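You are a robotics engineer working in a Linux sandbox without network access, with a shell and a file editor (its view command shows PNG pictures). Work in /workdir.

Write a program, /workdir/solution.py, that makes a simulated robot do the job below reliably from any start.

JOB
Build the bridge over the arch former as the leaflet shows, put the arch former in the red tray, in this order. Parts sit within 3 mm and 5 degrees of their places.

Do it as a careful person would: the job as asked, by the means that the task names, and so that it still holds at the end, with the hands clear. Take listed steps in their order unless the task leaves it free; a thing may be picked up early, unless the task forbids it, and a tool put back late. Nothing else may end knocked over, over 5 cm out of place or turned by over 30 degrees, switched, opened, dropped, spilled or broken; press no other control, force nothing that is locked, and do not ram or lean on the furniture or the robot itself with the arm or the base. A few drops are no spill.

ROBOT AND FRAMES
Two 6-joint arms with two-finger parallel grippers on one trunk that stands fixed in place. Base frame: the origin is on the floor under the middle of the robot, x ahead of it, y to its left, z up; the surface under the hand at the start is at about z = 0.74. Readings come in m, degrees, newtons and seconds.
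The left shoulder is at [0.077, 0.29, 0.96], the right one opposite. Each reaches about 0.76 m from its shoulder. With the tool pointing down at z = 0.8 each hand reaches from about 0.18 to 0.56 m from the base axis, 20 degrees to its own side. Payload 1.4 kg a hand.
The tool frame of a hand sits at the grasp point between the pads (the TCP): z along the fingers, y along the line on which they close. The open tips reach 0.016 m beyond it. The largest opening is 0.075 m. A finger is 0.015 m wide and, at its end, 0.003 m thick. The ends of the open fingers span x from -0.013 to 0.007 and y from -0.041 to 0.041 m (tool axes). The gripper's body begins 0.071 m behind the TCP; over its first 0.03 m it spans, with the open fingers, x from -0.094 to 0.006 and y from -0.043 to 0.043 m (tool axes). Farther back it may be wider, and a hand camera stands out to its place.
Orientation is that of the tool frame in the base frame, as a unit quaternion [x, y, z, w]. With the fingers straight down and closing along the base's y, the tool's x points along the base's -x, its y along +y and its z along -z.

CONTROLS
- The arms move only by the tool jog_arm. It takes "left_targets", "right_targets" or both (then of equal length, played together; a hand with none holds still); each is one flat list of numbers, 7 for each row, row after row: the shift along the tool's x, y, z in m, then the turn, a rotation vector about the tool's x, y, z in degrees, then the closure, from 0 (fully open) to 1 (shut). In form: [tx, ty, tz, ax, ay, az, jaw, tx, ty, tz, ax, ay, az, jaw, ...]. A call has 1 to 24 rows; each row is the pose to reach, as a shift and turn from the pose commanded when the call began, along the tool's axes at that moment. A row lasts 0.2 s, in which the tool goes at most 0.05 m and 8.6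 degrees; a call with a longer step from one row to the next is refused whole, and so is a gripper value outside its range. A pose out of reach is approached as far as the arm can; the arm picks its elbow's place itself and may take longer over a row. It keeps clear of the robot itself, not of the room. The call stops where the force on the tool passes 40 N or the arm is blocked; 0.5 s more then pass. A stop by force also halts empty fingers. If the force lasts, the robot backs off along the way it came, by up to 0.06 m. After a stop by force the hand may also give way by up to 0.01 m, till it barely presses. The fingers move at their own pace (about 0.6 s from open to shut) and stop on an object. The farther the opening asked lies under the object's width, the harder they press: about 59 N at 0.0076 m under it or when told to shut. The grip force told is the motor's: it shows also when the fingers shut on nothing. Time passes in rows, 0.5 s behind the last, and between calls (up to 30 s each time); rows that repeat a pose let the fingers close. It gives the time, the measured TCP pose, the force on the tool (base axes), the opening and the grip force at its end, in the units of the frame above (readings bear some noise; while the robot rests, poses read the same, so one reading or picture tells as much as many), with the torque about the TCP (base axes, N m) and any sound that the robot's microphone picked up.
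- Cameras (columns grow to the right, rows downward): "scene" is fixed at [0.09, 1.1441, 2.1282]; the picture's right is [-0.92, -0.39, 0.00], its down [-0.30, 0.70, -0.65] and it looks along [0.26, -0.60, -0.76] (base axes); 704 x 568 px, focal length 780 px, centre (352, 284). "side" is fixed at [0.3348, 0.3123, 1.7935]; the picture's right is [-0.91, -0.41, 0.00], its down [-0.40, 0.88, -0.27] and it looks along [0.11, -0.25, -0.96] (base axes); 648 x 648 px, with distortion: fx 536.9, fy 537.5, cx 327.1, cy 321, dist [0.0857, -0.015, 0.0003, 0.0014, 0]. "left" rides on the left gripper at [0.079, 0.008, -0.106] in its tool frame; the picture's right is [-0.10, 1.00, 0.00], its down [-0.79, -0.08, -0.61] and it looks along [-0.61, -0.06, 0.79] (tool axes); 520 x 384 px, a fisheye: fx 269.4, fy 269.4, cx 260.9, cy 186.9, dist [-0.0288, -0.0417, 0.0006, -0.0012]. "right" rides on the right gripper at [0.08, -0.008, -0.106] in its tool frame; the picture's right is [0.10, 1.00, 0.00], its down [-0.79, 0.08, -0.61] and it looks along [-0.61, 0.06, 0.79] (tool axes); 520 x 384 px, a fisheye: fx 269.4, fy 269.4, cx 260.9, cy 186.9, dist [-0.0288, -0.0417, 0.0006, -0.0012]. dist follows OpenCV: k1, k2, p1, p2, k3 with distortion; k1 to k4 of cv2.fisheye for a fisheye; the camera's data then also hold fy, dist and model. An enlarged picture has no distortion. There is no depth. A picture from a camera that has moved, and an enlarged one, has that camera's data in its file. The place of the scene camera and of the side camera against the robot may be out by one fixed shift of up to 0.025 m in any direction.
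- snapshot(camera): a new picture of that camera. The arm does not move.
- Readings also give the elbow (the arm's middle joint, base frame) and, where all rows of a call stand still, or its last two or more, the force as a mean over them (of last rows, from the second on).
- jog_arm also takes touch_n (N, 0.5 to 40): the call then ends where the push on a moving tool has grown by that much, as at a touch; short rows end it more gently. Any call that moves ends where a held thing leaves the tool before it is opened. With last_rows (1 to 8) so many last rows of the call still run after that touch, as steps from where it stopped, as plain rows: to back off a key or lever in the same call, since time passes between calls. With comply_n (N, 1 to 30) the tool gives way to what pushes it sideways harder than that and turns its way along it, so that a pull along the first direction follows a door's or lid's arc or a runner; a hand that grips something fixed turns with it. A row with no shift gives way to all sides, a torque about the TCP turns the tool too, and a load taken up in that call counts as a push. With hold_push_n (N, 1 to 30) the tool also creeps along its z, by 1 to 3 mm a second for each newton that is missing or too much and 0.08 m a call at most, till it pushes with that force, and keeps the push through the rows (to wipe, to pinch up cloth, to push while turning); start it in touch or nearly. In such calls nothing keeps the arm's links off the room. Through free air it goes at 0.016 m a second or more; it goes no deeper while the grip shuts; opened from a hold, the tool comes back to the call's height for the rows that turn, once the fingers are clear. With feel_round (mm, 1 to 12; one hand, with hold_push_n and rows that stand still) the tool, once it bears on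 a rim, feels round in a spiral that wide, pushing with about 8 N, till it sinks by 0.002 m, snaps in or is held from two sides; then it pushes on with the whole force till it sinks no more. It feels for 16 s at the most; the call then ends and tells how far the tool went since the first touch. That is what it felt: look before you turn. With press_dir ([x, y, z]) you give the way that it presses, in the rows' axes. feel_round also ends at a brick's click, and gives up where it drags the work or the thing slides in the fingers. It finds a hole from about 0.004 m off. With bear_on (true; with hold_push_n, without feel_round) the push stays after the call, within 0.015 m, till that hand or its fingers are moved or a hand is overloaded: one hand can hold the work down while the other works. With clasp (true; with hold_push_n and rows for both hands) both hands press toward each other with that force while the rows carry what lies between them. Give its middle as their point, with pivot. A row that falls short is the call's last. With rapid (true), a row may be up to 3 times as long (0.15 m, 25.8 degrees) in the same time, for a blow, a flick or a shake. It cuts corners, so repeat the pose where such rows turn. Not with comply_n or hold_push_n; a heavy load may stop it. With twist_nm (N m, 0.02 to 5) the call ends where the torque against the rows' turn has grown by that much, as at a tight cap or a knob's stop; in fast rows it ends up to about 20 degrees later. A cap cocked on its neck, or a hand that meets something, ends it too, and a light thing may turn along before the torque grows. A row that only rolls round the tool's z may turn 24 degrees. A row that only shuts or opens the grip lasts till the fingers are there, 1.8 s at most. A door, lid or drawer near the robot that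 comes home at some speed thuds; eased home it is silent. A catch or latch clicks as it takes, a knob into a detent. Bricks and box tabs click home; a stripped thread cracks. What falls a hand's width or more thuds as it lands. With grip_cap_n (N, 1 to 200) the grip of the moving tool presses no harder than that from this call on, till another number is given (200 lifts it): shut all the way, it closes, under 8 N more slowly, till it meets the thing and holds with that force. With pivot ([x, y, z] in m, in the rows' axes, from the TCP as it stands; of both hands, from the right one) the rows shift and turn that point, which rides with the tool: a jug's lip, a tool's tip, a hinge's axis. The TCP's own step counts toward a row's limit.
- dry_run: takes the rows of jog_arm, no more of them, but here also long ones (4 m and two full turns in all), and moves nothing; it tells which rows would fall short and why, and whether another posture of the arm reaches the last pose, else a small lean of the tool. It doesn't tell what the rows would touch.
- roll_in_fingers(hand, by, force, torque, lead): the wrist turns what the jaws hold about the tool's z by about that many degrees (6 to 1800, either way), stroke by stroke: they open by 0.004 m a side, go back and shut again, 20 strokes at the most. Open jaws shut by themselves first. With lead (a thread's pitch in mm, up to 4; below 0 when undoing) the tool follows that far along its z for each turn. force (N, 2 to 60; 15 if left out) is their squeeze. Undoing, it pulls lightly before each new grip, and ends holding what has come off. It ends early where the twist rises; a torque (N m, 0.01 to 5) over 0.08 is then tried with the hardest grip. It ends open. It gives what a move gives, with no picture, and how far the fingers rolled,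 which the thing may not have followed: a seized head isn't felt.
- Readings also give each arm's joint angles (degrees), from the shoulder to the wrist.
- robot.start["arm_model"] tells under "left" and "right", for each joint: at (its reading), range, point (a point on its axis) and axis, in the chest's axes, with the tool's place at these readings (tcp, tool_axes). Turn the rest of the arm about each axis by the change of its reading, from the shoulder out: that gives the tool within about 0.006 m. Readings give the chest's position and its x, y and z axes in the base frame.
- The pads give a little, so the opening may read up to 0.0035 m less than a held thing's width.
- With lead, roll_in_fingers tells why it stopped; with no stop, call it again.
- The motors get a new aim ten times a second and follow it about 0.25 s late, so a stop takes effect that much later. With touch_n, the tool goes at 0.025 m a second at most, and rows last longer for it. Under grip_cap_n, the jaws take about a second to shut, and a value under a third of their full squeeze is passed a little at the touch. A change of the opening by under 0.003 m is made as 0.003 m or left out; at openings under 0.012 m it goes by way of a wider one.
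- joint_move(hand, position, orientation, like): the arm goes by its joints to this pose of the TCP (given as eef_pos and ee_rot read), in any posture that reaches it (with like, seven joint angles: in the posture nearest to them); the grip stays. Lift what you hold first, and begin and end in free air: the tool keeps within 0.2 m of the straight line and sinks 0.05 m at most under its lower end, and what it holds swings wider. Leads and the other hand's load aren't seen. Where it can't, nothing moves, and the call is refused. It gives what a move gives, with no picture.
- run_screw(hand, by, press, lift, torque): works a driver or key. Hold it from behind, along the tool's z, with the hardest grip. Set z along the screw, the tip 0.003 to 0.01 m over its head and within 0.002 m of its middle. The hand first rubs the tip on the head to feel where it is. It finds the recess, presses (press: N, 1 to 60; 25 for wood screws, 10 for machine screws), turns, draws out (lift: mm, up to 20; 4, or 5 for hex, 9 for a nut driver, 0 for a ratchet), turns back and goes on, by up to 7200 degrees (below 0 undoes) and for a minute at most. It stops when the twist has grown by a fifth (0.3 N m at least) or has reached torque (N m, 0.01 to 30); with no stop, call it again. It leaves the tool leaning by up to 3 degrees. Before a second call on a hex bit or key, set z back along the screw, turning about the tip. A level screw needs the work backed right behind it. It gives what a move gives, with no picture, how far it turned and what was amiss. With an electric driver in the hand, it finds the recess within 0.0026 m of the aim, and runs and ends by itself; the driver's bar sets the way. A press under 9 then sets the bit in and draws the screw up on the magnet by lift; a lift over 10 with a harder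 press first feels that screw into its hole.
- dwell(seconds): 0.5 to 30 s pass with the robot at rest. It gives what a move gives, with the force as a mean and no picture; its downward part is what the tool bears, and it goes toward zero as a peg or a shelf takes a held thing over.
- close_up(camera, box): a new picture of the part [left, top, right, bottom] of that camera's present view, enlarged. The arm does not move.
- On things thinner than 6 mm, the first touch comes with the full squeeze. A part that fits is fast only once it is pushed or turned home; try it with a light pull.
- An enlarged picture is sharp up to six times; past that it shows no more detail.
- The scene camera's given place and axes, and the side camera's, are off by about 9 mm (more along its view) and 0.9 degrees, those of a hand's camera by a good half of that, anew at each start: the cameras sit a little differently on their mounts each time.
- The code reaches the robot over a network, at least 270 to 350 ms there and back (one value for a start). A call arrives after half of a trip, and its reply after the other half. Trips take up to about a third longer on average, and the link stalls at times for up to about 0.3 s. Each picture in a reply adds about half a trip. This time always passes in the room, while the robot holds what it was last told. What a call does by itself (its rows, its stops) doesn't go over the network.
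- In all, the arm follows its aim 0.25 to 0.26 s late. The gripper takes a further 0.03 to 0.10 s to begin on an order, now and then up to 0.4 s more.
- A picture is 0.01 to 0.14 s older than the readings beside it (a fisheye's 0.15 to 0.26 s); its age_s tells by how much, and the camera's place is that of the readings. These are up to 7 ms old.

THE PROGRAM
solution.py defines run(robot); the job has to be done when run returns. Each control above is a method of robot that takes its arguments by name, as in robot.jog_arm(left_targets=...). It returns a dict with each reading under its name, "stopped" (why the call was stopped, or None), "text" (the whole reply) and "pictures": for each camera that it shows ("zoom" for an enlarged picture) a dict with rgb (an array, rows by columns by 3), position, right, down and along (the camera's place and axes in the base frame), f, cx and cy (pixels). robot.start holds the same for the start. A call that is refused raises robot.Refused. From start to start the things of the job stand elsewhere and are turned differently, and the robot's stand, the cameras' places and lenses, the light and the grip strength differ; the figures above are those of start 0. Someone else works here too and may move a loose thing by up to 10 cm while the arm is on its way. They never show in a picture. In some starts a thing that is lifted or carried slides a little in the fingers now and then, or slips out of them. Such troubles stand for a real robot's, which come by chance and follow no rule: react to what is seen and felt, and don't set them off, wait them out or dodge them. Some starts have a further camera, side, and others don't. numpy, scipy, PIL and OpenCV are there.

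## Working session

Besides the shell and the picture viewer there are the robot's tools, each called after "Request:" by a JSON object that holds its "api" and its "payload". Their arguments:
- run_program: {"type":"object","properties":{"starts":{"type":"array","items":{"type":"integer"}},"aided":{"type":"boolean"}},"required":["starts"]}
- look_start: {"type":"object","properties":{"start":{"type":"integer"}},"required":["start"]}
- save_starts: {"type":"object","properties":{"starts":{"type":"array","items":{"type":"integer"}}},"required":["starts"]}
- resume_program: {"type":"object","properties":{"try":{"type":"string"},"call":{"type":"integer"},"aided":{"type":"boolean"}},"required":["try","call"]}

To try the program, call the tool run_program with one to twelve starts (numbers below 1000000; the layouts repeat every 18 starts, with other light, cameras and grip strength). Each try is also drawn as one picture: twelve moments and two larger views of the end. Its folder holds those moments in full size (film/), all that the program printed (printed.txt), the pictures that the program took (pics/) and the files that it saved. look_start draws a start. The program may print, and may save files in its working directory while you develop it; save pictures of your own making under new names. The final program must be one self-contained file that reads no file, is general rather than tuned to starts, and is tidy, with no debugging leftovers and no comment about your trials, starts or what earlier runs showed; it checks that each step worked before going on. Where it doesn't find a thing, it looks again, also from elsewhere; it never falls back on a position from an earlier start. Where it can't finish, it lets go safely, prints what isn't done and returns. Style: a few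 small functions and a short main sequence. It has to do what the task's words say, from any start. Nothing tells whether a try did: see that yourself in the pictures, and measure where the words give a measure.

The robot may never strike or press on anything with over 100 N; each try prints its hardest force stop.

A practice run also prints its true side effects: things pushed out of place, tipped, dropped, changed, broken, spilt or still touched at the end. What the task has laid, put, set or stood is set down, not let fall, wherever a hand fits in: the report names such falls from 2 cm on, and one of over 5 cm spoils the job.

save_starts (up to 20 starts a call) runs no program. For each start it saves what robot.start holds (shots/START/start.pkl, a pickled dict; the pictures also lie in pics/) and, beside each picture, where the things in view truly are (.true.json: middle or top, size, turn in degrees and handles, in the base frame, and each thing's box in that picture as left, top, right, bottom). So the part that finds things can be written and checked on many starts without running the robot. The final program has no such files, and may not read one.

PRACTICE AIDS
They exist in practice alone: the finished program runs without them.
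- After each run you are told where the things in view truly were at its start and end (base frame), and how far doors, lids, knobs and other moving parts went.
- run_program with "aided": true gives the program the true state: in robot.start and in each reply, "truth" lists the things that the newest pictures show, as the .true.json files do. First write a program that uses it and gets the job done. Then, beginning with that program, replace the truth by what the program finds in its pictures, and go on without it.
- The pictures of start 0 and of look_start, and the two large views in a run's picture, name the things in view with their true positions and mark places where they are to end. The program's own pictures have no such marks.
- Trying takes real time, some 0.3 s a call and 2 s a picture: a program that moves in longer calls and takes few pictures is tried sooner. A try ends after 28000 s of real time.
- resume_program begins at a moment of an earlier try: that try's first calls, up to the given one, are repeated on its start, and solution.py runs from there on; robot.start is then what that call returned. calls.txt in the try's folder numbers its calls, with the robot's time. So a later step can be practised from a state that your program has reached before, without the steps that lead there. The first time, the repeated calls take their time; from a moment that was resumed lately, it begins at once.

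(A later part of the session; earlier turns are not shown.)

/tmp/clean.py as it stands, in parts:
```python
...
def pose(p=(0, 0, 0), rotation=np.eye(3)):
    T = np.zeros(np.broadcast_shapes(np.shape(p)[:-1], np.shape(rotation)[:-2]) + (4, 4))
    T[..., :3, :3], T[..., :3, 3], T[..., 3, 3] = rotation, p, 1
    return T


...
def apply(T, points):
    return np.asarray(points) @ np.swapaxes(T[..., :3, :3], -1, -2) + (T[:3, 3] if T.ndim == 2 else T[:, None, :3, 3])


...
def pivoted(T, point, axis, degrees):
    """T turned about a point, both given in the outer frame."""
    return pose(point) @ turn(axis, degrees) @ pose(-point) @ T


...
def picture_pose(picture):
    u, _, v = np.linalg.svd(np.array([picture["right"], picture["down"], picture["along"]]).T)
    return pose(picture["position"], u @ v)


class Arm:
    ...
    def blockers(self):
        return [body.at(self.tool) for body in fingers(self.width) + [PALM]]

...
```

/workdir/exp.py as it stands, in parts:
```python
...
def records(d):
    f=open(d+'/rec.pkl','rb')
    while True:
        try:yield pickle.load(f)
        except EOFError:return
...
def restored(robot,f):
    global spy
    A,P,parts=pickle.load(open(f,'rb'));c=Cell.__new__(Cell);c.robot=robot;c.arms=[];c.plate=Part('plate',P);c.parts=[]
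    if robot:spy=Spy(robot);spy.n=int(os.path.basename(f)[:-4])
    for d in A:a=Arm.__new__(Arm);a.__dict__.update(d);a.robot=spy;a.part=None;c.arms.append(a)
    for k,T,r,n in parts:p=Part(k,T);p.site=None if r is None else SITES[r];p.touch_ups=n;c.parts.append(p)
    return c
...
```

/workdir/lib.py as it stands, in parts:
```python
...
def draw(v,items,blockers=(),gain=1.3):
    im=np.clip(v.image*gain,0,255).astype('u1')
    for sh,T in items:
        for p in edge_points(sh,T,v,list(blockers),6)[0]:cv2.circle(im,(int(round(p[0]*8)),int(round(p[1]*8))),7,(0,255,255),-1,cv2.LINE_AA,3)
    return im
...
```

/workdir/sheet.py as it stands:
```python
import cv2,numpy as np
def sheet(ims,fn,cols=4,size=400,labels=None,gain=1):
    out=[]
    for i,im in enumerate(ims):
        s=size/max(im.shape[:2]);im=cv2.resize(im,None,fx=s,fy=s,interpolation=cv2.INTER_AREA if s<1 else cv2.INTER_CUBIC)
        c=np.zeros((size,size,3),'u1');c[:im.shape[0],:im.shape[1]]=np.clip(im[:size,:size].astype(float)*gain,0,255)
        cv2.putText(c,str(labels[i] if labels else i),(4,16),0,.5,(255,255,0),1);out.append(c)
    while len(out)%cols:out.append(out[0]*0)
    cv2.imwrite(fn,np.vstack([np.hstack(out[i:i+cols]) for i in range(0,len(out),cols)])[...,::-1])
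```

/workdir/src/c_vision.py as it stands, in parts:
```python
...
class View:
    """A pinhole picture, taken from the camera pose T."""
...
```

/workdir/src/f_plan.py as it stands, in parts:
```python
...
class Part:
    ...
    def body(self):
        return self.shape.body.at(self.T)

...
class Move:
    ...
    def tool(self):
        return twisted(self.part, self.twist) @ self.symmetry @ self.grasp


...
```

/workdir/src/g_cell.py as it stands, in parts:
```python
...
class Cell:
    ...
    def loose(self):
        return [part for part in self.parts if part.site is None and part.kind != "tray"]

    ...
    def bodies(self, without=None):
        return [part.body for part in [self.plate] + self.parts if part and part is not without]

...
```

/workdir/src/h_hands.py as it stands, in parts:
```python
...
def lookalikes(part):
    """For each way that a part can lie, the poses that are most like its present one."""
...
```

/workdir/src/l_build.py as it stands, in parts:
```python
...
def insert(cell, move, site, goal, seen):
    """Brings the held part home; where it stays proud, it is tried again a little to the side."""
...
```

```bash
cd /workdir && cat src/d_arm.py && cat lib.py | head -150
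```

```text
# ---------------------------------------------------------------- the arms

LIMITS = np.array([[-100, 64], [-88, 118], [31, 175], [-88, 88], [2, 178], [-118, 118]])
UPPER_ARM, FOREARM, FOREARM_BEND = 264, np.hypot(245, 60), np.degrees(np.arctan2(60, 245))
DOWN = turn(Y, 180)              # fingers down, camera towards the robot
HAND = DOWN @ shift(44, 0, 166.3)
AHEAD = np.array([0.0, 30, 97, 53, 90, 0])
OPEN = 75.0


def frames(side, q):
    """The six joints' frames and the tool's, for joint angles in degrees."""
    q = np.moveaxis(q, -1, 0)
    links = [shift(60, 300 * side, 960) @ turn(Z, -side * q[0]), shift(20) @ turn(Y, q[1]),
             shift(z=UPPER_ARM) @ turn(Y, q[2] - 90), shift(245, 0, 60) @ turn(Y, q[3] - 90),
             shift(z=-74) @ turn(X, side * (q[4] - 90)), turn(Z, side * q[5]), HAND]
    return list(itertools.accumulate(links, np.matmul))


def joint_angles(side, T):
    """The joint angles for tool poses, and how many mm these stay short of full stretch."""
    T = T @ inv(HAND)
    x, y, z = np.moveaxis(T[..., :3, 3] / MM - [60, 300 * side, 960], -1, 0)
    heading = np.arctan2(y, x) / DEG
    M = turn(Z, -heading) @ T
    pitch, roll, spin = np.arctan2(M[..., 0, 2], M[..., 2, 2]), np.arcsin(-M[..., 1, 2].clip(-1, 1)), np.arctan2(M[..., 1, 0], M[..., 1, 1])
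    out, up = np.hypot(x, y) - 20 + 74 * np.sin(pitch), z + 74 * np.cos(pitch)
    stretch = np.hypot(out, up)
    bend = np.arccos(((stretch ** 2 - UPPER_ARM ** 2 - FOREARM ** 2) / (2 * UPPER_ARM * FOREARM)).clip(-1, 1))
    shoulder = (np.arctan2(out, up) - np.arctan2(FOREARM * np.sin(bend), UPPER_ARM + FOREARM * np.cos(bend))) / DEG
    elbow = bend / DEG + FOREARM_BEND
    q = np.stack([-side * heading, shoulder, elbow, pitch / DEG + 180 - shoulder - elbow,
                  side * roll / DEG + 90, side * spin / DEG], -1)
    return q, UPPER_ARM + FOREARM - stretch


def levers(side, q):
    """The joints' places and axes, and the tool's place."""
    F = np.stack(frames(side, q), -3)
    axes = F[..., :6, :3, :3] @ np.array([-side * Z, Y, Y, Y, side * X, side * Z])[..., None]
    return F[..., :6, :3, 3], axes[..., 0], F[..., 6:, :3, 3]


def weight_torques(side, q):
    """Roughly what the arm's own weight puts on each joint, in N m."""
    at, axes, tool = levers(side, q)
    centres = np.concatenate([(at[..., 1:3, :] + at[..., 2:4, :]) / 2, at[..., 4:5, :], 0.6 * at[..., 4:5, :] + 0.4 * tool], -2)
    weights = np.array([12, 10, 8, 7]) * (np.arange(6)[:, None] <= [1, 2, 3, 5])
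    return (np.cross(Z, weights @ centres - weights.sum(1)[:, None] * at) * axes).sum(-1)


def joint_step(side, q, step):
    """The change of the joint angles that, to first order, shifts the tool by a step in mm."""
    at, axes, tool = levers(side, q)
    J = np.concatenate([np.cross(axes, tool - at), axes], -1)
    return np.linalg.solve(J @ np.swapaxes(J, -1, -2) + 1e-4 * np.eye(6), J[..., :3] @ step[..., None] * MM)[..., 0] / DEG


def picture_pose(picture):
    u, _, v = np.linalg.svd(np.array([picture["right"], picture["down"], picture["along"]]).T)
    return pose(picture["position"], u @ v)


class Arm:
    """One arm. It learns how far its tool and camera truly lie from the readings, and is steered in true poses."""

    # The errors: shift of the base (mm), joint offsets (degrees), joint sag (degrees per N m), step of the camera on its mount.
    BASE, OFFSET, SAG, MOUNT = slice(0, 3), slice(3, 9), slice(9, 15), slice(15, 21)
    USUAL = np.r_[[0] * 9, 0, 0.05, 0.1, 0.5, 0.5, 0, [0] * 6]
    DOUBT = np.array([40, 40, 2, 1.5, 1.5, 1.5, 4, 4, 4, 0.01, 0.1, 0.15, 0.3, 0.4, 0.1, 6, 6, 6, 0.7, 0.7, 0.7])
    DRIFT = np.r_[[0.3] * 3, [0.03] * 6, [0] * 12]

    def __init__(self, robot, name):
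        self.robot, self.name, self.side = robot, name, 1 if name == "left" else -1
        self.errors, self.covariance = self.USUAL.copy(), np.diag(self.DOUBT ** 2)
        self.lens = robot.start["pictures"][name]
        self.part, self.held = None, None            # what it holds, and that part's pose in the tool frame
        self.failed = []                             # tool poses at which a grasp went wrong
        self.take(robot.dwell(seconds=0.5))
        self.aim, self.opening = self.read, OPEN
        self.given_mount = inv(self.read) @ picture_pose(robot.snapshot(camera=name)["pictures"][name])

    def take(self, reply):
        self.read = pose(reply[self.name + "_eef_pos"], Rotation.from_quat(reply[self.name + "_ee_rot"]).as_matrix())
        self.width = reply[self.name + "_grip_width"] / MM
        if self.part:
            self.part.T = self.tool @ self.held

    def bent(self, q, errors):
        return q + errors[..., self.OFFSET] + errors[..., self.SAG] * weight_torques(self.side, q)

    def trim(self, errors):
        """The shift in mm by which the joints make up for their offsets, so that the fingertips read true straight ahead."""
        return between(frames(self.side, self.bent(AHEAD, errors))[-1], frames(self.side, AHEAD)[-1])[..., :3]

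    def true_pose(self, read, errors):
        q = joint_angles(self.side, read)[0]
        true = self.bent(q, errors)
        true += joint_step(self.side, true, self.trim(errors))
        return moved(read @ inv(frames(self.side, q)[-1]) @ frames(self.side, true)[-1], errors[..., self.BASE])

    @property
    def tool(self):
        return self.true_pose(self.read, self.errors)

    @property
    def mount(self):
        return moved(self.given_mount, self.errors[self.MOUNT])

    def stretch(self, T):
        """For true poses: the joint readings but for the sag, the true joint angles, and the mm left to the end of reach.

        Near full stretch the elbow cannot make up the trim, and the force reading runs wild.
        """
        true, true_short = joint_angles(self.side, moved(T, -self.errors[self.BASE]))
        q, short = joint_angles(self.side, moved(T, -self.errors[self.BASE] - self.trim(self.errors)))
        outward = short - true_short
        least = np.maximum(6, abs(outward) / 2 + 1)
        spare = true_short - (2 * least - outward) ** 2 / (4 * least)
        true_short = true_short - np.minimum(spare, 0)
        short = (true_short + outward + np.sqrt(np.maximum(true_short * (true_short + 2 * outward), 0))) / 2
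        elbow = FOREARM_BEND + 2 * np.arccos(1 - short / (UPPER_ARM + FOREARM)) / DEG
        q[..., 1:4] += (elbow - q[..., 2])[..., None] * [-0.49, 1, -0.51]
        return q - self.errors[self.OFFSET], true, spare

    def room(self, T):
        """How many degrees or mm the true poses T leave to the joints' limits and to the end of reach."""
        *q, spare = self.stretch(T)
        inside = np.minimum(np.array(q) - LIMITS[:, 0] + [0, 0, 99, 0, 0, 0], LIMITS[:, 1] - np.array(q))
        return np.minimum(spare, inside.min((0, -1)) - 1)

    def effort(self, T, least=2):
        """How awkward it is to work at the true poses T; endless where they leave less than the least room."""
        room = np.minimum(self.room(T), self.room(shift(z=20) @ T) + 1)
        cost = 0.3 * np.clip(9 - room, 0, None) + 2 * (1 + T[:, 2, 2]) + 3 * np.clip(-T[:, 2, 0], 0, None) ** 2
        cost += 0.5 * np.clip(5 - self.trunk_room(T), 0, None)
        for failed in self.failed:
            cost += 8 * (abs(T - failed) < [0.3, 0.3, 0.3, 20 * MM]).all((1, 2))
        return np.where(room > least, cost, np.inf)

    def joints(self, T):
        """The joint readings that put the tool truly at T, or as near as they can."""
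        aim = T
        for _ in range(3):
            q = self.stretch(aim)[0]
            q = np.clip(q - self.errors[self.SAG] * weight_torques(self.side, q), *LIMITS.T)
            aim = moved(aim, between(self.true_pose(frames(self.side, q)[-1], self.errors), T)[..., :3].clip(-4, 4))
        return q

    def learn(self, predict, fit):
        """Kalman update of the errors from a fit; predict tells for given errors where its shape should have shown."""
        noise = np.linalg.inv(fit.information + np.eye(6) * 1e-4) + np.diag([0.2, 0.2, 0.2, 0.05, 0.05, 0.05]) ** 2
        errors, self.covariance = self.errors, self.covariance + np.diag(self.DRIFT ** 2)
        for _ in range(3):
            steps = between(fit.T, predict(errors + np.vstack([np.zeros(21), np.eye(21) * 0.01])))
            H = (steps[1:] - steps[0]).T / 0.01
            play = H[:, self.OFFSET] * 0.1
            gain = self.covariance @ H.T @ np.linalg.inv(H @ self.covariance @ H.T + noise + play @ play.T)
            errors = self.errors + gain @ (H @ (errors - self.errors) - steps[0])
        self.errors, self.covariance = errors, self.covariance - gain @ H @ self.covariance

    def learn_landmark(self, T, fit):
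        read = self.read
        self.learn(lambda e: fit.view.T @ inv(self.true_pose(read, e) @ moved(self.given_mount, e[:, self.MOUNT])) @ T, fit)

    def learn_mount(self, fit):
        self.learn(lambda e: fit.view.T @ inv(moved(self.given_mount, e[:, self.MOUNT])), fit)

    def body(self, T, width, load=()):
        """The hand at the pose T, with what it carries (bodies in the tool frame)."""
        pitch = frames(self.side, joint_angles(self.side, T)[0])[3] @ shift(z=-74)
        return Body.joined([Body.joined([*fingers(width), PALM, CAMERA, *load]).at(T), WRIST.at(pitch)])

    def trunk_room(self, T):
        """How many mm the hand's camera and its body stay beyond the zone round the trunk that the robot keeps free."""
        ahead = apply(T, np.array([[120, 0, -140], [-20, 0, -60]]) * MM)[..., 0] / MM - self.errors[0] - self.trim(self.errors)[0]
        return (ahead - [135, 240]).min(-1)

    def blockers(self):
        return [body.at(self.tool) for body in fingers(self.width) + [PALM]]

    def look(self, points, border=12):
        """An enlarged picture of the points."""
        lens = self.lens
        K = np.array([[lens["f"], 0, lens["cx"]], [0, lens["fy"], lens["cy"]], [0, 0, 1]])
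        seen = apply(inv(self.tool @ self.mount), points)
        seen[:, 2] = np.maximum(seen[:, 2], MM)
        pixels = cv2.fisheye.projectPoints(seen[None], np.zeros(3), np.zeros(3), K, np.array(lens["dist"]))[0][0]
        frame = np.array([lens["cx"], lens["cy"]]) + np.array([[-180], [180]])
        low, high = np.clip([pixels.min(0) - border, pixels.max(0) + border], *frame)
        half = max((high - low).max() / 2, 45)
        middle = np.clip((low + high) / 2, frame[0] + half, frame[1] - half)
        part = np.r_[middle - half, middle + half].round().astype(int).tolist()
        for _ in range(4):       # a picture lags behind its readings, so it only counts once the arm is at rest
            picture = self.robot.close_up(camera=self.name, box=part)["pictures"]["zoom"]
            before, self.read = self.read, picture_pose(picture) @ inv(self.given_mount)
            if max(apart(before, self.read) * np.array([1, 3])) < 0.8:
                break
            trace("restless", between(before, self.read))
        return View(picture, self.tool @ self.mount)

    def play(self, poses, openings, touching=False, **options):
        """Sends poses (as read) and openings (mm) as rows.

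        Rows count from the commanded pose, which the robot does not tell: `aim` tracks it, and in free air the readings correct it.
        """
        openings = np.broadcast_to(openings, len(poses))
        for first in range(0, len(poses), 24):
            part = slice(first, first + 24)
            steps = between(np.eye(4), inv(self.aim) @ poses[part]) * [MM, MM, MM, 1, 1, 1]
            rows = np.column_stack([steps, np.clip(1 - openings[part] / OPEN, 0, 1)])
            reply = self.robot.jog_arm(**{self.name + "_targets": rows.ravel().tolist()}, **options)
            self.take(reply)
            self.aim, self.opening = poses[part][-1], openings[part][-1]
            if reply["stopped"] or "out of reach" in reply["text"]:
                self.aim = self.read
                if "left the tool" in reply["text"]:
                    self.part = None
                raise Trouble(f"the {self.name} arm did not get there: {reply['stopped'] or 'out of reach'}")
        lag = between(self.aim, self.read)
        if not touching:
            if max(abs(lag * [1, 1, 1, 3, 3, 3])) > 2:
                trace("LAG", lag, len(poses), joint_angles(self.side, self.aim)[0].round())
            self.aim = moved(self.aim, lag / 2)

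    def follow(self, waypoints, pace=44.0, **options):
        """Goes by the joints through the waypoints (joint angles), at most `pace` mm a row, and eases in and out."""
        path = [joint_angles(self.side, self.aim)[0], *waypoints]
        fine = np.vstack([path[0]] + [np.linspace(a, b, 41)[1:] for a, b in zip(path, path[1:])])
        T = frames(self.side, fine)[-1]
        distance, angle = apart(T[:-1], T[1:])
        rows = np.max([distance / pace, angle / min(7.5, pace / 2), abs(np.diff(fine, axis=0)).max(1) / min(8, pace)], 0)
        way = np.r_[0, np.cumsum(rows + 1e-6)]
        speed = np.minimum(np.arange(1, way[-1] + 4.5), np.arange(1, way[-1] + 4.5)[::-1] * 0.75 - 0.75).clip(0, 3)
        marks = np.cumsum(np.r_[speed, 0, 0]) / speed.sum() * way[-1]
        q = np.column_stack([np.interp(marks, way, joint) for joint in fine.T])
        self.play(frames(self.side, q)[-1], self.opening, **options)

    def move(self, T, pace=10.0, **options):
        """Goes straight to the true pose T."""
        here = self.true_pose(self.aim, self.errors)
        self.follow(self.joints(moved(here, np.outer(np.arange(1, 7) / 6, between(here, T)))), pace, **options)

    def settle(self, T, axes=(1, 1, 1)):
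        """Goes to T and makes up, along the given axes, for what the joints' friction leaves it short."""
        lag = np.zeros(3)
        for _ in range(3):
            self.aim = moved(self.aim, 0.6 * lag.clip(-2.5, 2.5))
            self.move(T, pace=2.5, touching=True)
            lag = between(self.aim, self.read)[:3] * axes
            trace("  settle", lag)
            if np.linalg.norm(lag * [1, 1, 0.4]) < 0.7:
                break

    def grip(self, opening, rows=1, **options):
        self.play(np.repeat(self.aim[None], rows, 0), np.linspace(self.opening, opening, rows + 1)[1:], **options)
# dev: loads the src modules into this namespace
import glob as _g
for _f in sorted(_g.glob('/workdir/src/[a-z]_*.py')): exec(compile(open(_f).read(),_f,'exec'))
import pickle,time,json,os,sys
from sheet import sheet
np.set_printoptions(precision=2,suppress=True,linewidth=200)
def draw(v,items,blockers=(),gain=1.3):
    im=np.clip(v.image*gain,0,255).astype('u1')
    for sh,T in items:
        for p in edge_points(sh,T,v,list(blockers),6)[0]:cv2.circle(im,(int(round(p[0]*8)),int(round(p[1]*8))),7,(0,255,255),-1,cv2.LINE_AA,3)
    return im
KIND={'abutment block':'abutment','arch stone':'stone','keystone':'keystone','bridge pier':'pier','road deck':'deck','model lamp post':'lamp','arch former':'former','red tray':'tray'}
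def true_T(t):
    k=KIND[t['name']];c=np.array(t['centre'])
    if k=='former': return pose([c[0],c[1],c[2]-.0305])@turn(Z,t['yaw']+90)@shift(32)
    return pose([c[0],c[1],t['foot_top_z'][0]])@turn(Z,t['yaw']-(0 if k=='tray' else 90))
def layout(s):
    T={}
    for f in _g.glob(f'/workdir/shots/{s%18}/pics/*.true.json'):
        for t in json.load(open(f))['things']:
            if 'centre' in t: T[(t['name'],tuple(t['centre']))]=t
    return [(KIND[k[0]],true_T(T[k]),T[k]) for k in sorted(T)]
```

```bash
cd /workdir && grep -n "pier\|TROUBLE\|MISSING" runs/035_start222/log.txt | cut -c1-200 | sed -n 1,70p; cat src/b_shapes.py
```

```text
34:[66]    #20 found 0.73 pier 0.62 109 [ 0.83 -0.52 -0.01 -0.03  0.02 -2.38]
35:[66]    #21 found 0.67 pier 0.68 65 [-1.06 -0.18 -0.16  0.01 -0.02 -0.23]
44:[66] SURVEY plate [631.  50.] trim [2. 0. 2.] [-3.  0.  1.] tray 8/0 deck 4/1 form 4/1 abut 1/2 abut 8/0 pier 3/0 pier 4/1 keys 3/0 ston 2/1 ston 1/0 ston 1/2 ston 2/0 ston 3/3 ston 5/2 lamp 3/8
46:[66] MOVE right pier w26 twist 0 from [697.5 -24.9] to [396.91 -91.05 740.  ] last=False tilt 0 lean d54 real 214 cpu 28 sim 129
49:[69]    #30 lying pier 0.78 265 [-0.18 -5.28  0.53 -0.25 -0.26 -1.87]
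51:[72]    #31 lying pier 0.76 236 [ 0.85 -1.25 -0.23 -0.1   0.07 -0.19]
54:[76] TROUBLE the right arm did not get there: stopped in row 10 (right hand): the held thing left the tool; the commanded pose is now the measured one
61:[99]    #37 found 0.63 pier 0.62 114 [ 1.94 -1.09 -0.27 -0.02 -0.09 -0.22]
75:[99]    #51 found 0.63 pier 0.62 114 [ 1.94 -1.09 -0.27 -0.02 -0.09 -0.22]
84:[99] MISSING ['pier']
95:[130]    #65 found 0.67 pier 0.73 85 [-0.66  0.37 -0.04 -0.   -0.02 -0.36]
109:[130]    #79 found 0.67 pier 0.73 85 [-0.66  0.37 -0.04 -0.   -0.02 -0.36]
110:[130]    #80 found 0.57 pier 0.49 60 [ 0.32  1.08  0.08  0.01  0.01 -0.33]
601:[536] MOVE left pier w26 twist 0 from [ 468.21 -103.31] to [628.91 174.35 789.4 ] last=True tilt 0 lean d30 real 2078 cpu 302 sim 1223
603:[540]    #284 lying pier 0.73 275 [-0.01  4.06 -0.11 -0.41  0.28 -0.16]
605:[543]    #285 lying pier 0.78 311 [ 1.17  1.24 -0.11  0.56  0.18  0.05]
609:[548]    #287 held pier 0.66 197 [-0.08  0.1  -1.08 -0.06 -0.4  -0.31]
612:[550]    #289 held pier 0.66 177 [ 0.26  0.13 -0.69  0.17  0.57  0.17]
618:[554]    #291 held pier 0.70 166 [ 0.11  0.06 -0.29  0.1   0.31  0.15]
621:[557]    #293 built pier 0.74 206 [ 0.05  0.44 -0.37 -0.31 -0.39  0.46]
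622:[557] SITS pier10 [-0.14  0.59 -0.38 -0.31 -0.39  0.47] 0.74 206
624:[557] MOVE left pier w44 twist 30 from [ 537.69 -136.98] to [380.91 -15.05 740.  ] last=False tilt 0 lean u42 real 2169 cpu 307 sim 1272
626:[560]    #294 lying pier 0.18 377 [-6.33 -3.43 -0.43  0.06  0.15 -1.83]
627:[560] TROUBLE the pier is not where it was seen
658:[576]    #309 built pier 0.79 223 [ 0.2   0.04 -0.07 -0.06 -0.13  0.32]
659:[576] SITS pier10 [ 0.14  0.07 -0.07 -0.06 -0.13  0.32] 0.79 223
694:[605]    #328 found 0.61 pier 0.48 53 [-0.81  0.02 -0.08  0.01  0.01 -0.56]
696:[605] MOVE right pier w44 twist 30 from [ 542.67 -132.68] to [388.91 -87.05 740.  ] last=False tilt 0 lean u48 real 2333 cpu 334 sim 1378
697:[607]    #330 lying pier 0.15 336 [ 3.45  2.97  1.65  0.24 -0.07 -6.81]
698:[607] TROUBLE the pier is not where it was seen
730:[626]    #345 built pier 0.79 223 [ 0.24  0.05 -0.08 -0.03 -0.15  0.31]
731:[626] SITS pier10 [ 0.17  0.07 -0.08 -0.03 -0.15  0.31] 0.79 223
782:[662]    #370 found 0.61 pier 0.47 53 [-0.72 -0.3  -0.1   0.    0.01 -0.4 ]
784:[662] MOVE right pier w44 twist 30 from [ 542.77 -133.  ] to [400.91 -95.05 740.  ] last=False tilt 0 lean u48 real 2537 cpu 363 sim 1515
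785:[664]    #372 lying pier 0.23 323 [ 7.12 -3.09  1.84  0.33  0.03 -8.03]
786:[664] TROUBLE the pier is not where it was seen
815:[680]    #387 built pier 0.79 222 [ 0.15  0.03 -0.05 -0.04 -0.15  0.29]
816:[680] SITS pier10 [ 0.08  0.04 -0.05 -0.04 -0.15  0.29] 0.79 222
852:[711]    #406 found 0.63 pier 0.50 69 [ 1.16 -0.32  0.03  0.01  0.01  0.89]
854:[711] MOVE right pier w44 twist -12 from [509.93 -87.12] to [ 400.91 -159.05  740.  ] last=False tilt 0 lean u54 real 2710 cpu 389 sim 1638
856:[715]    #408 lying pier 0.28 361 [-4.   -7.89  4.93 -0.24 -0.58 -1.77]
857:[715] TROUBLE the pier is not where it was seen
889:[735]    #423 built pier 0.80 223 [ 0.19  0.03 -0.11 -0.02 -0.15  0.29]
890:[735] SITS pier10 [ 0.12  0.05 -0.11 -0.03 -0.15  0.29] 0.8 223
925:[763]    #442 found 0.61 pier 0.45 69 [ 1.15 -1.28  0.01 -0.   -0.01  1.05]
927:[763] MOVE right pier w44 twist -6 from [512.67 -86.69] to [ 400.91 -239.05  740.  ] last=False tilt 0 lean u48 real 2887 cpu 415 sim 1766
928:[766]    #444 lying pier 0.15 351 [-5.96 -3.32  1.84 -0.28 -0.17  1.8 ]
929:[766] TROUBLE the pier is not where it was seen
959:[784]    #459 built pier 0.79 223 [ 0.13  0.02 -0.04 -0.02 -0.18  0.29]
960:[784] SITS pier10 [ 0.04  0.03 -0.04 -0.02 -0.18  0.29] 0.79 223
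996:[813]    #478 found 0.62 pier 0.46 52 [1.12 1.31 0.18 0.03 0.01 0.04]
998:[813] MOVE left pier w44 twist 30 from [ 538.49 -136.75] to [372.91  56.95 740.  ] last=False tilt 0 lean u36 real 3057 cpu 442 sim 1892
1000:[816]    #480 lying pier 0.18 378 [-6.93 -4.12 -0.31  0.04  0.16 -2.56]
1001:[816] TROUBLE the pier is not where it was seen
1047:[839]    #501 built pier 0.78 223 [ 0.18  0.03 -0.06 -0.05 -0.09  0.33]
1048:[839] SITS pier10 [ 0.14  0.05 -0.06 -0.05 -0.09  0.33] 0.78 223
1083:[867]    #520 found 0.62 pier 0.49 52 [-0.45  0.   -0.05  0.    0.    1.09]
1085:[867] MOVE right pier w44 twist -30 from [ 540.5  -134.47] to [ 414.81 -143.13  752.9 ] last=False tilt 0 lean u24 real 3256 cpu 473 sim 2023
1088:[870]    #522 lying pier 0.65 300 [-0.23  0.04 -0.   -0.09  0.13 -5.17]
1089:[870] MOVE right pier w26 twist -6 from [509.22 -88.32] to [628.91 -60.45 789.4 ] last=True tilt 0 lean d72 real 3280 cpu 474 sim 2043
1090:[872]    #523 lying pier 0.44 185 [-1.1  -0.8  -0.16  0.04  0.02  0.03]
1091:[872] TROUBLE the pier is not where it was seen
1121:[889]    #538 built pier 0.79 223 [ 0.2   0.01 -0.09 -0.07 -0.1   0.31]
1122:[889] SITS pier10 [ 0.15  0.04 -0.09 -0.07 -0.1   0.32] 0.79 223
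1175:[927]    #563 found 0.59 pier 0.47 53 [-0.38  0.3  -0.05  0.01  0.01 -0.78]
1177:[927] MOVE right pier w44 twist 30 from [ 543.11 -132.4 ] to [392.91 -87.05 740.  ] last=False tilt 0 lean u48 real 3478 cpu 505 sim 2169
1178:[929]    #565 lying pier 0.17 333 [ 3.68  2.18  1.82  0.3  -0.03 -7.18]
1179:[929] TROUBLE the pier is not where it was seen


class Shape:
    """A thing's solids as (colour, corners in mm), with their edges and with the lines that show on them."""

    def __init__(self, solids, lines=()):
        self.solids, self.lines = [(colour, corners * MM) for colour, corners in solids], lines
        self.body = Body.of(*(corners for _, corners in solids))
        self.middle = (self.solids[0][1].min(0) + self.solids[0][1].max(0)) / 2
        edges = [(a * MM, b * MM, 0 * Z, 0 * Z) for a, b in lines]
        for _, corners in self.solids:
            hull = ConvexHull(corners)
            normal = hull.equations[:, :3]
            for face, side in itertools.product(range(len(normal)), range(3)):
                other = hull.neighbors[face, side]
                if other > face and normal[face] @ normal[other] < 0.9995:
                    edges.append((*corners[np.delete(hull.simplices[face], side)], normal[face], normal[other]))
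        self.start, self.end, self.left, self.right = map(np.array, zip(*edges))
        self.smooth = (self.left * self.right).sum(1) > 0.9


# ---------------------------------------------------------------- the kit, in mm: x across the bridge, y along it, z up

def peg(x, y, z, height):
    return "tan", lathe([(3, z), (3, z + height - 3), (1.5, z + height)], x, y)


def loop(points):
    return list(zip(points, np.roll(points, 1, axis=0)))


def rectangle(x, y, z):
    return box(x, y, [z])[[0, 1, 3, 2]]


FACETS = np.linspace(-62.7, 62.7, 8) * DEG
WEDGE = prism(44, [(-11.25, 0), (11.25, 0), (15.65, 25.8), (-15.65, 25.8)])
SHAPES = {
    "plate": Shape([("green", box((-95, 45), (-150, 150), (-16, 0))), ("tan", box((21.5, 28.3), (-40, 40), (0, 5)))],
                   [line for s in (1, -1) for line in loop(rectangle((-22.45, 22.45), (66.2 * s, 132.55 * s), 0))]
                   + [box((-95, 43), [64 * s], [0]) for s in (1, -1)]),
    "former": Shape([("orange", prism(40, [(-65.7, 0), (65.7, 0), *zip(74 * np.sin(FACETS), 74 * np.cos(FACETS) - 12.6)])),
                     ("orange", box((-85, -20), (-11, 11), (1, 25)))]),
    "abutment": Shape([("grey", prism(44, [(-32.7, 0), (32.7, 0), (32.7, 39.2), (-9.2, 39.2), (-32.7, 27.3)])),
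                       peg(11, 17.85, 39.2, 8.3), peg(-11, 17.85, 39.2, 8.3)]),
    "stone": Shape([("tan", WEDGE)]),
    "keystone": Shape([("red", WEDGE)]),
    "pier": Shape([("tan", box((-22, 22), (-12.9, 12.9), (0, 55.6))), peg(0, 0, 55.6, 9)]),
    "deck": Shape([("slate", box((-25.3, 25.3), (-140, 140), (0, 8.7))), peg(0, 0, 8.7, 9.8)]
                  + [("tan", box((21 * s, 25.3 * s), (-140, 140), (8.7, 17))) for s in (1, -1)],
                  [line for s in (1, -1) for line in loop(lathe([(3.5, 8.7)], 0, 117.6 * s, 12))]),
    "lamp": Shape([("bottle", lathe([(9.15, 0), (9.15, 11.8), (2.7, 16.5)])), ("bottle", lathe([(2.7, 16.5), (2.7, 40.7)])),
                   ("", lathe([(2.7, 40.7), (7.1, 44.5), (7.1, 55.6), (0, 61.6)]))]),
    "tray": Shape([("red", box((-95, 95), (-80, 80), (0, 4)))]
                  + [("red", box((-95, 95), (76 * s, 80 * s), (0, 25))) for s in (1, -1)]
                  + [("red", box((91 * s, 95 * s), (-80, 80), (0, 25))) for s in (1, -1)]),
}
TABLE = Body.of(box((100, 1300), (-1000, 1000), (640, TABLE_Z / MM)))
LEAFLET = Body.of(box((180, 400), (-230, 230), (-16, 300)))


# ---------------------------------------------------------------- the hand, in the tool frame

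def finger_solids(side, width):
    def section(z, back, thickness):
        inner = width / 2 - 0.14 + (16 - z) * 0.034
        return box((back, 6), (side * inner, side * (inner + thickness)), [z])
    sections = [section(16, -6.8, 3.2), section(-8, -26.6, 5.5), section(-28, -43.1, 13.7),
                np.vstack([section(-48, -90, 21), section(-66, -92, 23)])]
    return [np.vstack(pair) for pair in zip(sections, sections[1:])]


FINGERS = {side: Body.of(*finger_solids(side, 0)) for side in (1, -1)}
PALM = Body.of(box((-94, 8), (-50, 50), (-87, -56)), box((-94, -14), (-30, 30), (-102, -87)),
               box((-74, -14), (-30, 30), (-198, -102)))
CAMERA = Body.of(box((-14, 80), (-14, 14), (-124, -106)),
                 apply(turn(Y, -37.6), box((-15, 15), (-24, 24), (-15, 15))) + [86.5, 0, -115.5])
WRIST = Body.of(box((-35, 97), (-35, 35), (-32, 110)))


def fingers(widths):
    return [FINGERS[side].at(shift(y=side * width / 2)) for side in (1, -1) for width in np.ravel(widths)]


def finger_outline(width):
    """The lines that bound the fingers in the hand camera's picture."""
    lines = []
    for side in (1, -1):
        tip, middle = finger_solids(side, width)[:2]
        path = [middle[7], tip[7], tip[3], tip[2], tip[0], middle[4]]
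        lines += zip(path, path[1:])
    return Shape([("", box((-94, -74), (-15, 15), (-102, -87)))], lines)
```

```bash
cd /workdir && cat t_hold.py | head -40; ls runs/035_start222/pics | sed -n '1,5p;200,203p'; sed -n 555,562p runs/035_start222/calls.txt | cut -c1-200; grep -n "pier" runs/035_start222/printed.txt | head; cat src/a_geom.py
```

```text
# replays a dev run; at each carried look compares the wide in-hand search with the plain one
import sys;sys.path.insert(0,'/workdir')
import exp
from exp import *
out=[]
def patched(cell,move,view,carried=False):
    arm,part=move.arm,move.part
    guess,spread=arm.tool@arm.held,(1.5,1.5,1.5,1.5,0.05 if part.kind=='deck' else 1.5,1.5);bl=arm.blockers()+cell.bodies(without=part)
    fit=best_fit(part.shape,guess,view,spread,bl,axes=guess[:3,:3])
    if carried:
        t=time.time();F=[Fit(part.shape,T,view,np.multiply(spread,2.5),bl,guess[:3,:3]) for T in arm.tool@SLIDES@arm.held]
        F=[f for f in F if apart(f.T,fit.T)[0]>3];m=lambda f,r:f.score-r*(.03+4/(f.count+1))
        if F:
            b=max(F,key=lambda f:m(f,1.2));out.append(m(b,1.2)-fit.score)
            if m(b,1.2)>fit.score-.08:
                print(sys.argv[1],exp.spy.n,part.kind,f'plain {fit.score:.2f} {fit.count}',between(guess,fit.T),f'other {b.score:.2f} {b.count}',between(guess,b.T),f'{time.time()-t:.1f}s',flush=True)
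                sheet([draw(view,[(part.shape,f.T)],bl) for f in(fit,b)],f'/tmp/hold_{sys.argv[1]}_{exp.spy.n}.png',cols=2,size=500)
    if fit.score<.4:raise Trouble('hold')
    part.T,arm.held=fit.T,inv(arm.tool)@fit.T
exp.check_hold=patched;exp.note=lambda *a:None;exp._log=open('/dev/null','w')
try:
    cell=started(Replay(sys.argv[1]));do_job(cell,1)
except Done as e:pass
print(sys.argv[1],'calls',exp.spy.n,'n',len(out),'margins',np.sort(out)[-4:])
000_left.json
000_left.png
000_right.json
000_right.png
000_scene.json
258_zoom.png
265_zoom.json
265_zoom.png
268_zoom.json
555 1268.2 s jog_arm
556 1271.6 s jog_arm
557 1271.9 s close_up
558 1277.8 s jog_arm
559 1278.2 s close_up
560 1278.6 s close_up
561 1282.2 s jog_arm
562 1283.2 s jog_arm
1:Not done: setting piers, deck and lamp, drawing the former out, checking the bridge, putting the former in the tray. The trouble: the pier is not where it was seen.
import collections
import contextlib
import functools
import itertools

import cv2
import numpy as np
from scipy import ndimage
from scipy.spatial import ConvexHull
from scipy.spatial.transform import Rotation

MM = 0.001
DEG = np.pi / 180
X, Y, Z = np.eye(3)
TABLE_Z, PLATE_Z = 0.74, 0.756


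class Trouble(Exception):
    """A step did not work out; the text says what was seen or felt."""


# ---------------------------------------------------------------- poses: 4 x 4 matrices, single or stacked

def pose(p=(0, 0, 0), rotation=np.eye(3)):
    T = np.zeros(np.broadcast_shapes(np.shape(p)[:-1], np.shape(rotation)[:-2]) + (4, 4))
    T[..., :3, :3], T[..., :3, 3], T[..., 3, 3] = rotation, p, 1
    return T


def shift(x=0.0, y=0.0, z=0.0):
    """A shift given in mm."""
    return pose(np.stack(np.broadcast_arrays(x, y, z), -1) * MM)


def turn(axis, degrees):
    a = np.asarray(degrees, float)[..., None, None] * DEG
    K = np.array([[0, -axis[2], axis[1]], [axis[2], 0, -axis[0]], [-axis[1], axis[0], 0]])
    return pose(rotation=np.eye(3) + np.sin(a) * K + (1 - np.cos(a)) * (K @ K))


def inv(T):
    R = np.swapaxes(T[..., :3, :3], -1, -2)
    return pose(-(R @ T[..., :3, 3:])[..., 0], R)


def apply(T, points):
    return np.asarray(points) @ np.swapaxes(T[..., :3, :3], -1, -2) + (T[:3, 3] if T.ndim == 2 else T[:, None, :3, 3])


def moved(T, step):
    """T shifted by step[:3] (mm) and turned about its own origin by step[3:] (degrees), in the outer frame's axes."""
    step = np.asarray(step, float)
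    spin = Rotation.from_rotvec(step[..., 3:] * DEG).as_matrix() if step.shape[-1] > 3 else np.eye(3)
    return pose(T[..., :3, 3] + step[..., :3] * MM, spin @ T[..., :3, :3])


def pivoted(T, point, axis, degrees):
    """T turned about a point, both given in the outer frame."""
    return pose(point) @ turn(axis, degrees) @ pose(-point) @ T


def between(A, B):
    """The step that takes A to B."""
    spin = Rotation.from_matrix(B[..., :3, :3] @ np.swapaxes(A[..., :3, :3], -1, -2))
    return np.concatenate([(B[..., :3, 3] - A[..., :3, 3]) / MM, spin.as_rotvec() / DEG], -1)


def apart(A, B):
    """Distance in mm and angle in degrees between two poses."""
    step = between(A, B)
    return np.linalg.norm(step[..., :3], axis=-1), np.linalg.norm(step[..., 3:], axis=-1)


def unit(v):
    return v / np.maximum(np.linalg.norm(v, axis=-1, keepdims=True), 1e-12)


# ---------------------------------------------------------------- bodies made of convex solids

def box(x, y, z):
    return np.array(list(itertools.product(x, y, z)), float)


def prism(length, outline):
    """An outline in (y, z), drawn out along x."""
    return np.array([(x, y, z) for x in (-length / 2, length / 2) for y, z in outline], float)


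def lathe(outline, x=0.0, y=0.0, sides=16):
    """An outline in (radius, z), turned about an upright axis."""
    angles = np.arange(sides) * 2 * np.pi / sides
    return np.array([(x + r * np.cos(a), y + r * np.sin(a), z) for r, z in outline for a in angles])


class Body:
    """Convex solids as their corners and face planes; the counts tell how many belong to each solid."""

    def __init__(self, corners, planes, corner_counts, plane_counts):
        self.corners, self.planes = corners, planes
        self.corner_counts, self.plane_counts = list(corner_counts), list(plane_counts)
        self.first_corner = np.cumsum([0] + self.corner_counts[:-1])
        self.first_plane = np.cumsum([0] + self.plane_counts[:-1])

    @staticmethod
    def of(*solids):
        """From corner lists in mm."""
        planes = [np.unique(ConvexHull(solid * MM).equations.round(7), axis=0) for solid in solids]
        return Body(np.vstack(solids) * MM, np.vstack(planes), map(len, solids), map(len, planes))

    @staticmethod
    def joined(bodies):
        return Body(np.vstack([b.corners for b in bodies]), np.vstack([b.planes for b in bodies]),
                    sum((b.corner_counts for b in bodies), []), sum((b.plane_counts for b in bodies), []))

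    def at(self, T):
        return Body(apply(T, self.corners), self.planes @ inv(T), self.corner_counts, self.plane_counts)

    def solids(self):
        return np.split(self.corners, self.first_corner[1:])

    def heights(self, points):
        return points @ self.planes[:, :3].T + self.planes[:, 3]

    def gaps(self, other):
        """Clearance in mm from each of the other's solids, along the best face normal; below zero where they overlap."""
        def beyond(a, b):
            lowest = np.minimum.reduceat(a.heights(b.corners), b.first_corner, axis=0)
            return np.maximum.reduceat(lowest, a.first_plane, axis=1)
        return np.maximum(beyond(self, other), beyond(other, self).T).min(1) / MM

    def gap(self, other):
        return self.gaps(other).min()

    def hides(self, points, eye):
        """Which of the points cannot be seen from the eye."""
        a, b = self.heights(points) + 0.15 * MM, self.heights(eye) + 0.15 * MM
        with np.errstate(divide="ignore", invalid="ignore"):
            t = a / (a - b)
        enter = np.maximum.reduceat(np.where(a > b, t, 0), self.first_plane, axis=1).clip(0)
        leave = np.minimum.reduceat(np.where(a < b, t, 1), self.first_plane, axis=1).clip(None, 1)
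        return (enter < leave).any(1)
```

```bash
cd /workdir && cat > t_lean.py <<'E'
import sys;sys.path.insert(0,'/workdir')
import exp
from exp import *
d='/workdir/runs/035_start222'
R=list(records(d));Z_=iter(sorted(exp._g.glob(d+'/pics/*zoom.png'),key=lambda f:int(os.path.basename(f).split('_')[0])))
pics={}
for n,(m,k,r) in enumerate(R):
    if 'zoom' in r.get('pictures',{}):pics[n]=(k['camera'],r['pictures']['zoom'],next(Z_),r)
def setup(snap,n):
    c=restored(None,f'{d}/snaps/{snap}.pkl');cam,p,f,r=pics[n];p['rgb']=cv2.imread(f)[...,::-1]
    a=c.arms[cam=='right'];a.read=picture_pose(p)@inv(a.given_mount);a.width=R[n-1][2].get(cam+'_grip_width',R[n-2][2].get(cam+'_grip_width',.075))/MM
    return c,a,View(p,a.tool@a.mount),r
CASES=[(557,560),(605,607),(662,664),(711,715),(763,766),(813,816),(867,870),(870,872),(927,929)]
def leaning(part,tilts,n):
    for T in lookalikes(part):
        low=apply(T,part.shape.body.corners)[:,2].min()
        for a,t in itertools.product(np.arange(n)*2*np.pi/n,tilts):
            U=pivoted(T,apply(T,part.shape.middle),(np.cos(a),np.sin(a),0),t)
            yield pose((0,0,low-apply(U,part.shape.body.corners)[:,2].min()))@U
if __name__=='__main__':
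  ims=[]
  for snap,n in CASES:
    c,a,v,r=setup(snap,n);part=[p for p in c.loose() if p.kind=='pier'][0];bl=a.blockers()+c.bodies(without=part)
    t=time.time();F=sorted((Fit(part.shape,T,v,(6,7),bl) for T in leaning(part,[22],6)),key=lambda f:-f.score)
    f=F[0];print(n,'survey middle',part.middle/MM,'best',[f'{f.score:.2f}/{f.count}' for f in F[:5]],apply(f.T,part.shape.middle)/MM,f.T[2,:3],f'{time.time()-t:.1f}s')
    ims.append(draw(v,[(part.shape,f.T)],bl))
  print([t for t in r['truth']['things'] if 'pier' in t['name']] if isinstance(r['truth'],dict) else [t for t in r['truth'] if 'pier' in t['name']])
  sheet(ims,'/tmp/s.png',3,450)
E
export OMP_NUM_THREADS=1 OPENBLAS_NUM_THREADS=1; python3 t_lean.py
```

```text
560 survey middle [ 523.16 -113.27  752.99] best ['0.77/328', '0.71/379', '0.32/255', '0.32/390', '0.32/302'] [ 521.53 -113.11  760.34] [-0.39 -0.92 -0.01] 1.6s
607 survey middle [ 525.7  -110.66  752.82] best ['0.74/315', '0.71/363', '0.36/317', '0.33/359', '0.30/331'] [ 520.43 -113.2   759.04] [-0.39 -0.92  0.  ] 1.6s
664 survey middle [ 525.73 -111.03  752.8 ] best ['0.73/315', '0.71/363', '0.39/304', '0.33/358', '0.30/315'] [ 520.7  -114.23  759.26] [-0.39 -0.92  0.  ] 1.6s
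715 survey middle [ 524.24 -110.96  752.92] best ['0.85/300', '0.72/352', '0.53/301', '0.53/301', '0.41/288'] [ 519.05 -113.08  759.77] [ 0.4  -0.92 -0.  ] 1.7s
766 survey middle [ 524.32 -111.93  752.91] best ['0.87/299', '0.75/351', '0.41/215', '0.41/215', '0.37/147'] [ 518.53 -113.64  759.76] [ 0.4  -0.92 -0.  ] 1.5s
816 survey middle [ 523.81 -113.14  753.09] best ['0.76/326', '0.70/375', '0.34/229', '0.33/253', '0.32/325'] [ 522.24 -113.53  761.02] [-0.4  -0.92 -0.01] 1.5s
870 survey middle [ 525.4  -111.13  752.85] best ['0.73/331', '0.69/305', '0.56/375', '0.53/390', '0.49/335'] [ 520.88 -113.36  759.42] [ 0.39 -0.92  0.01] 1.9s
872 survey middle [ 523.05 -112.44  761.95] best ['0.73/323', '0.70/313', '0.58/376', '0.57/334', '0.54/401'] [ 520.07 -114.07  759.69] [ 0.39 -0.92  0.  ] 2.0s
929 survey middle [ 526.22 -110.32  752.86] best ['0.74/315', '0.70/363', '0.39/303', '0.39/334', '0.32/323'] [ 520.74 -113.47  759.56] [-0.39 -0.92 -0.01] 1.7s
[{'name': 'bridge pier', 'centre': [0.63, 0.167, 0.822], 'size': [0.026, 0.044, 0.064], 'yaw': 91.0, 'tilt': 0, 'foot_top_z': [0.79, 0.854]}, {'name': 'bridge pier', 'centre': [0.52, -0.117, 0.761], 'size': [0.026, 0.044, 0.064], 'yaw': -151.0, 'tilt': 90, 'foot_top_z': [0.74, 0.781]}]
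```

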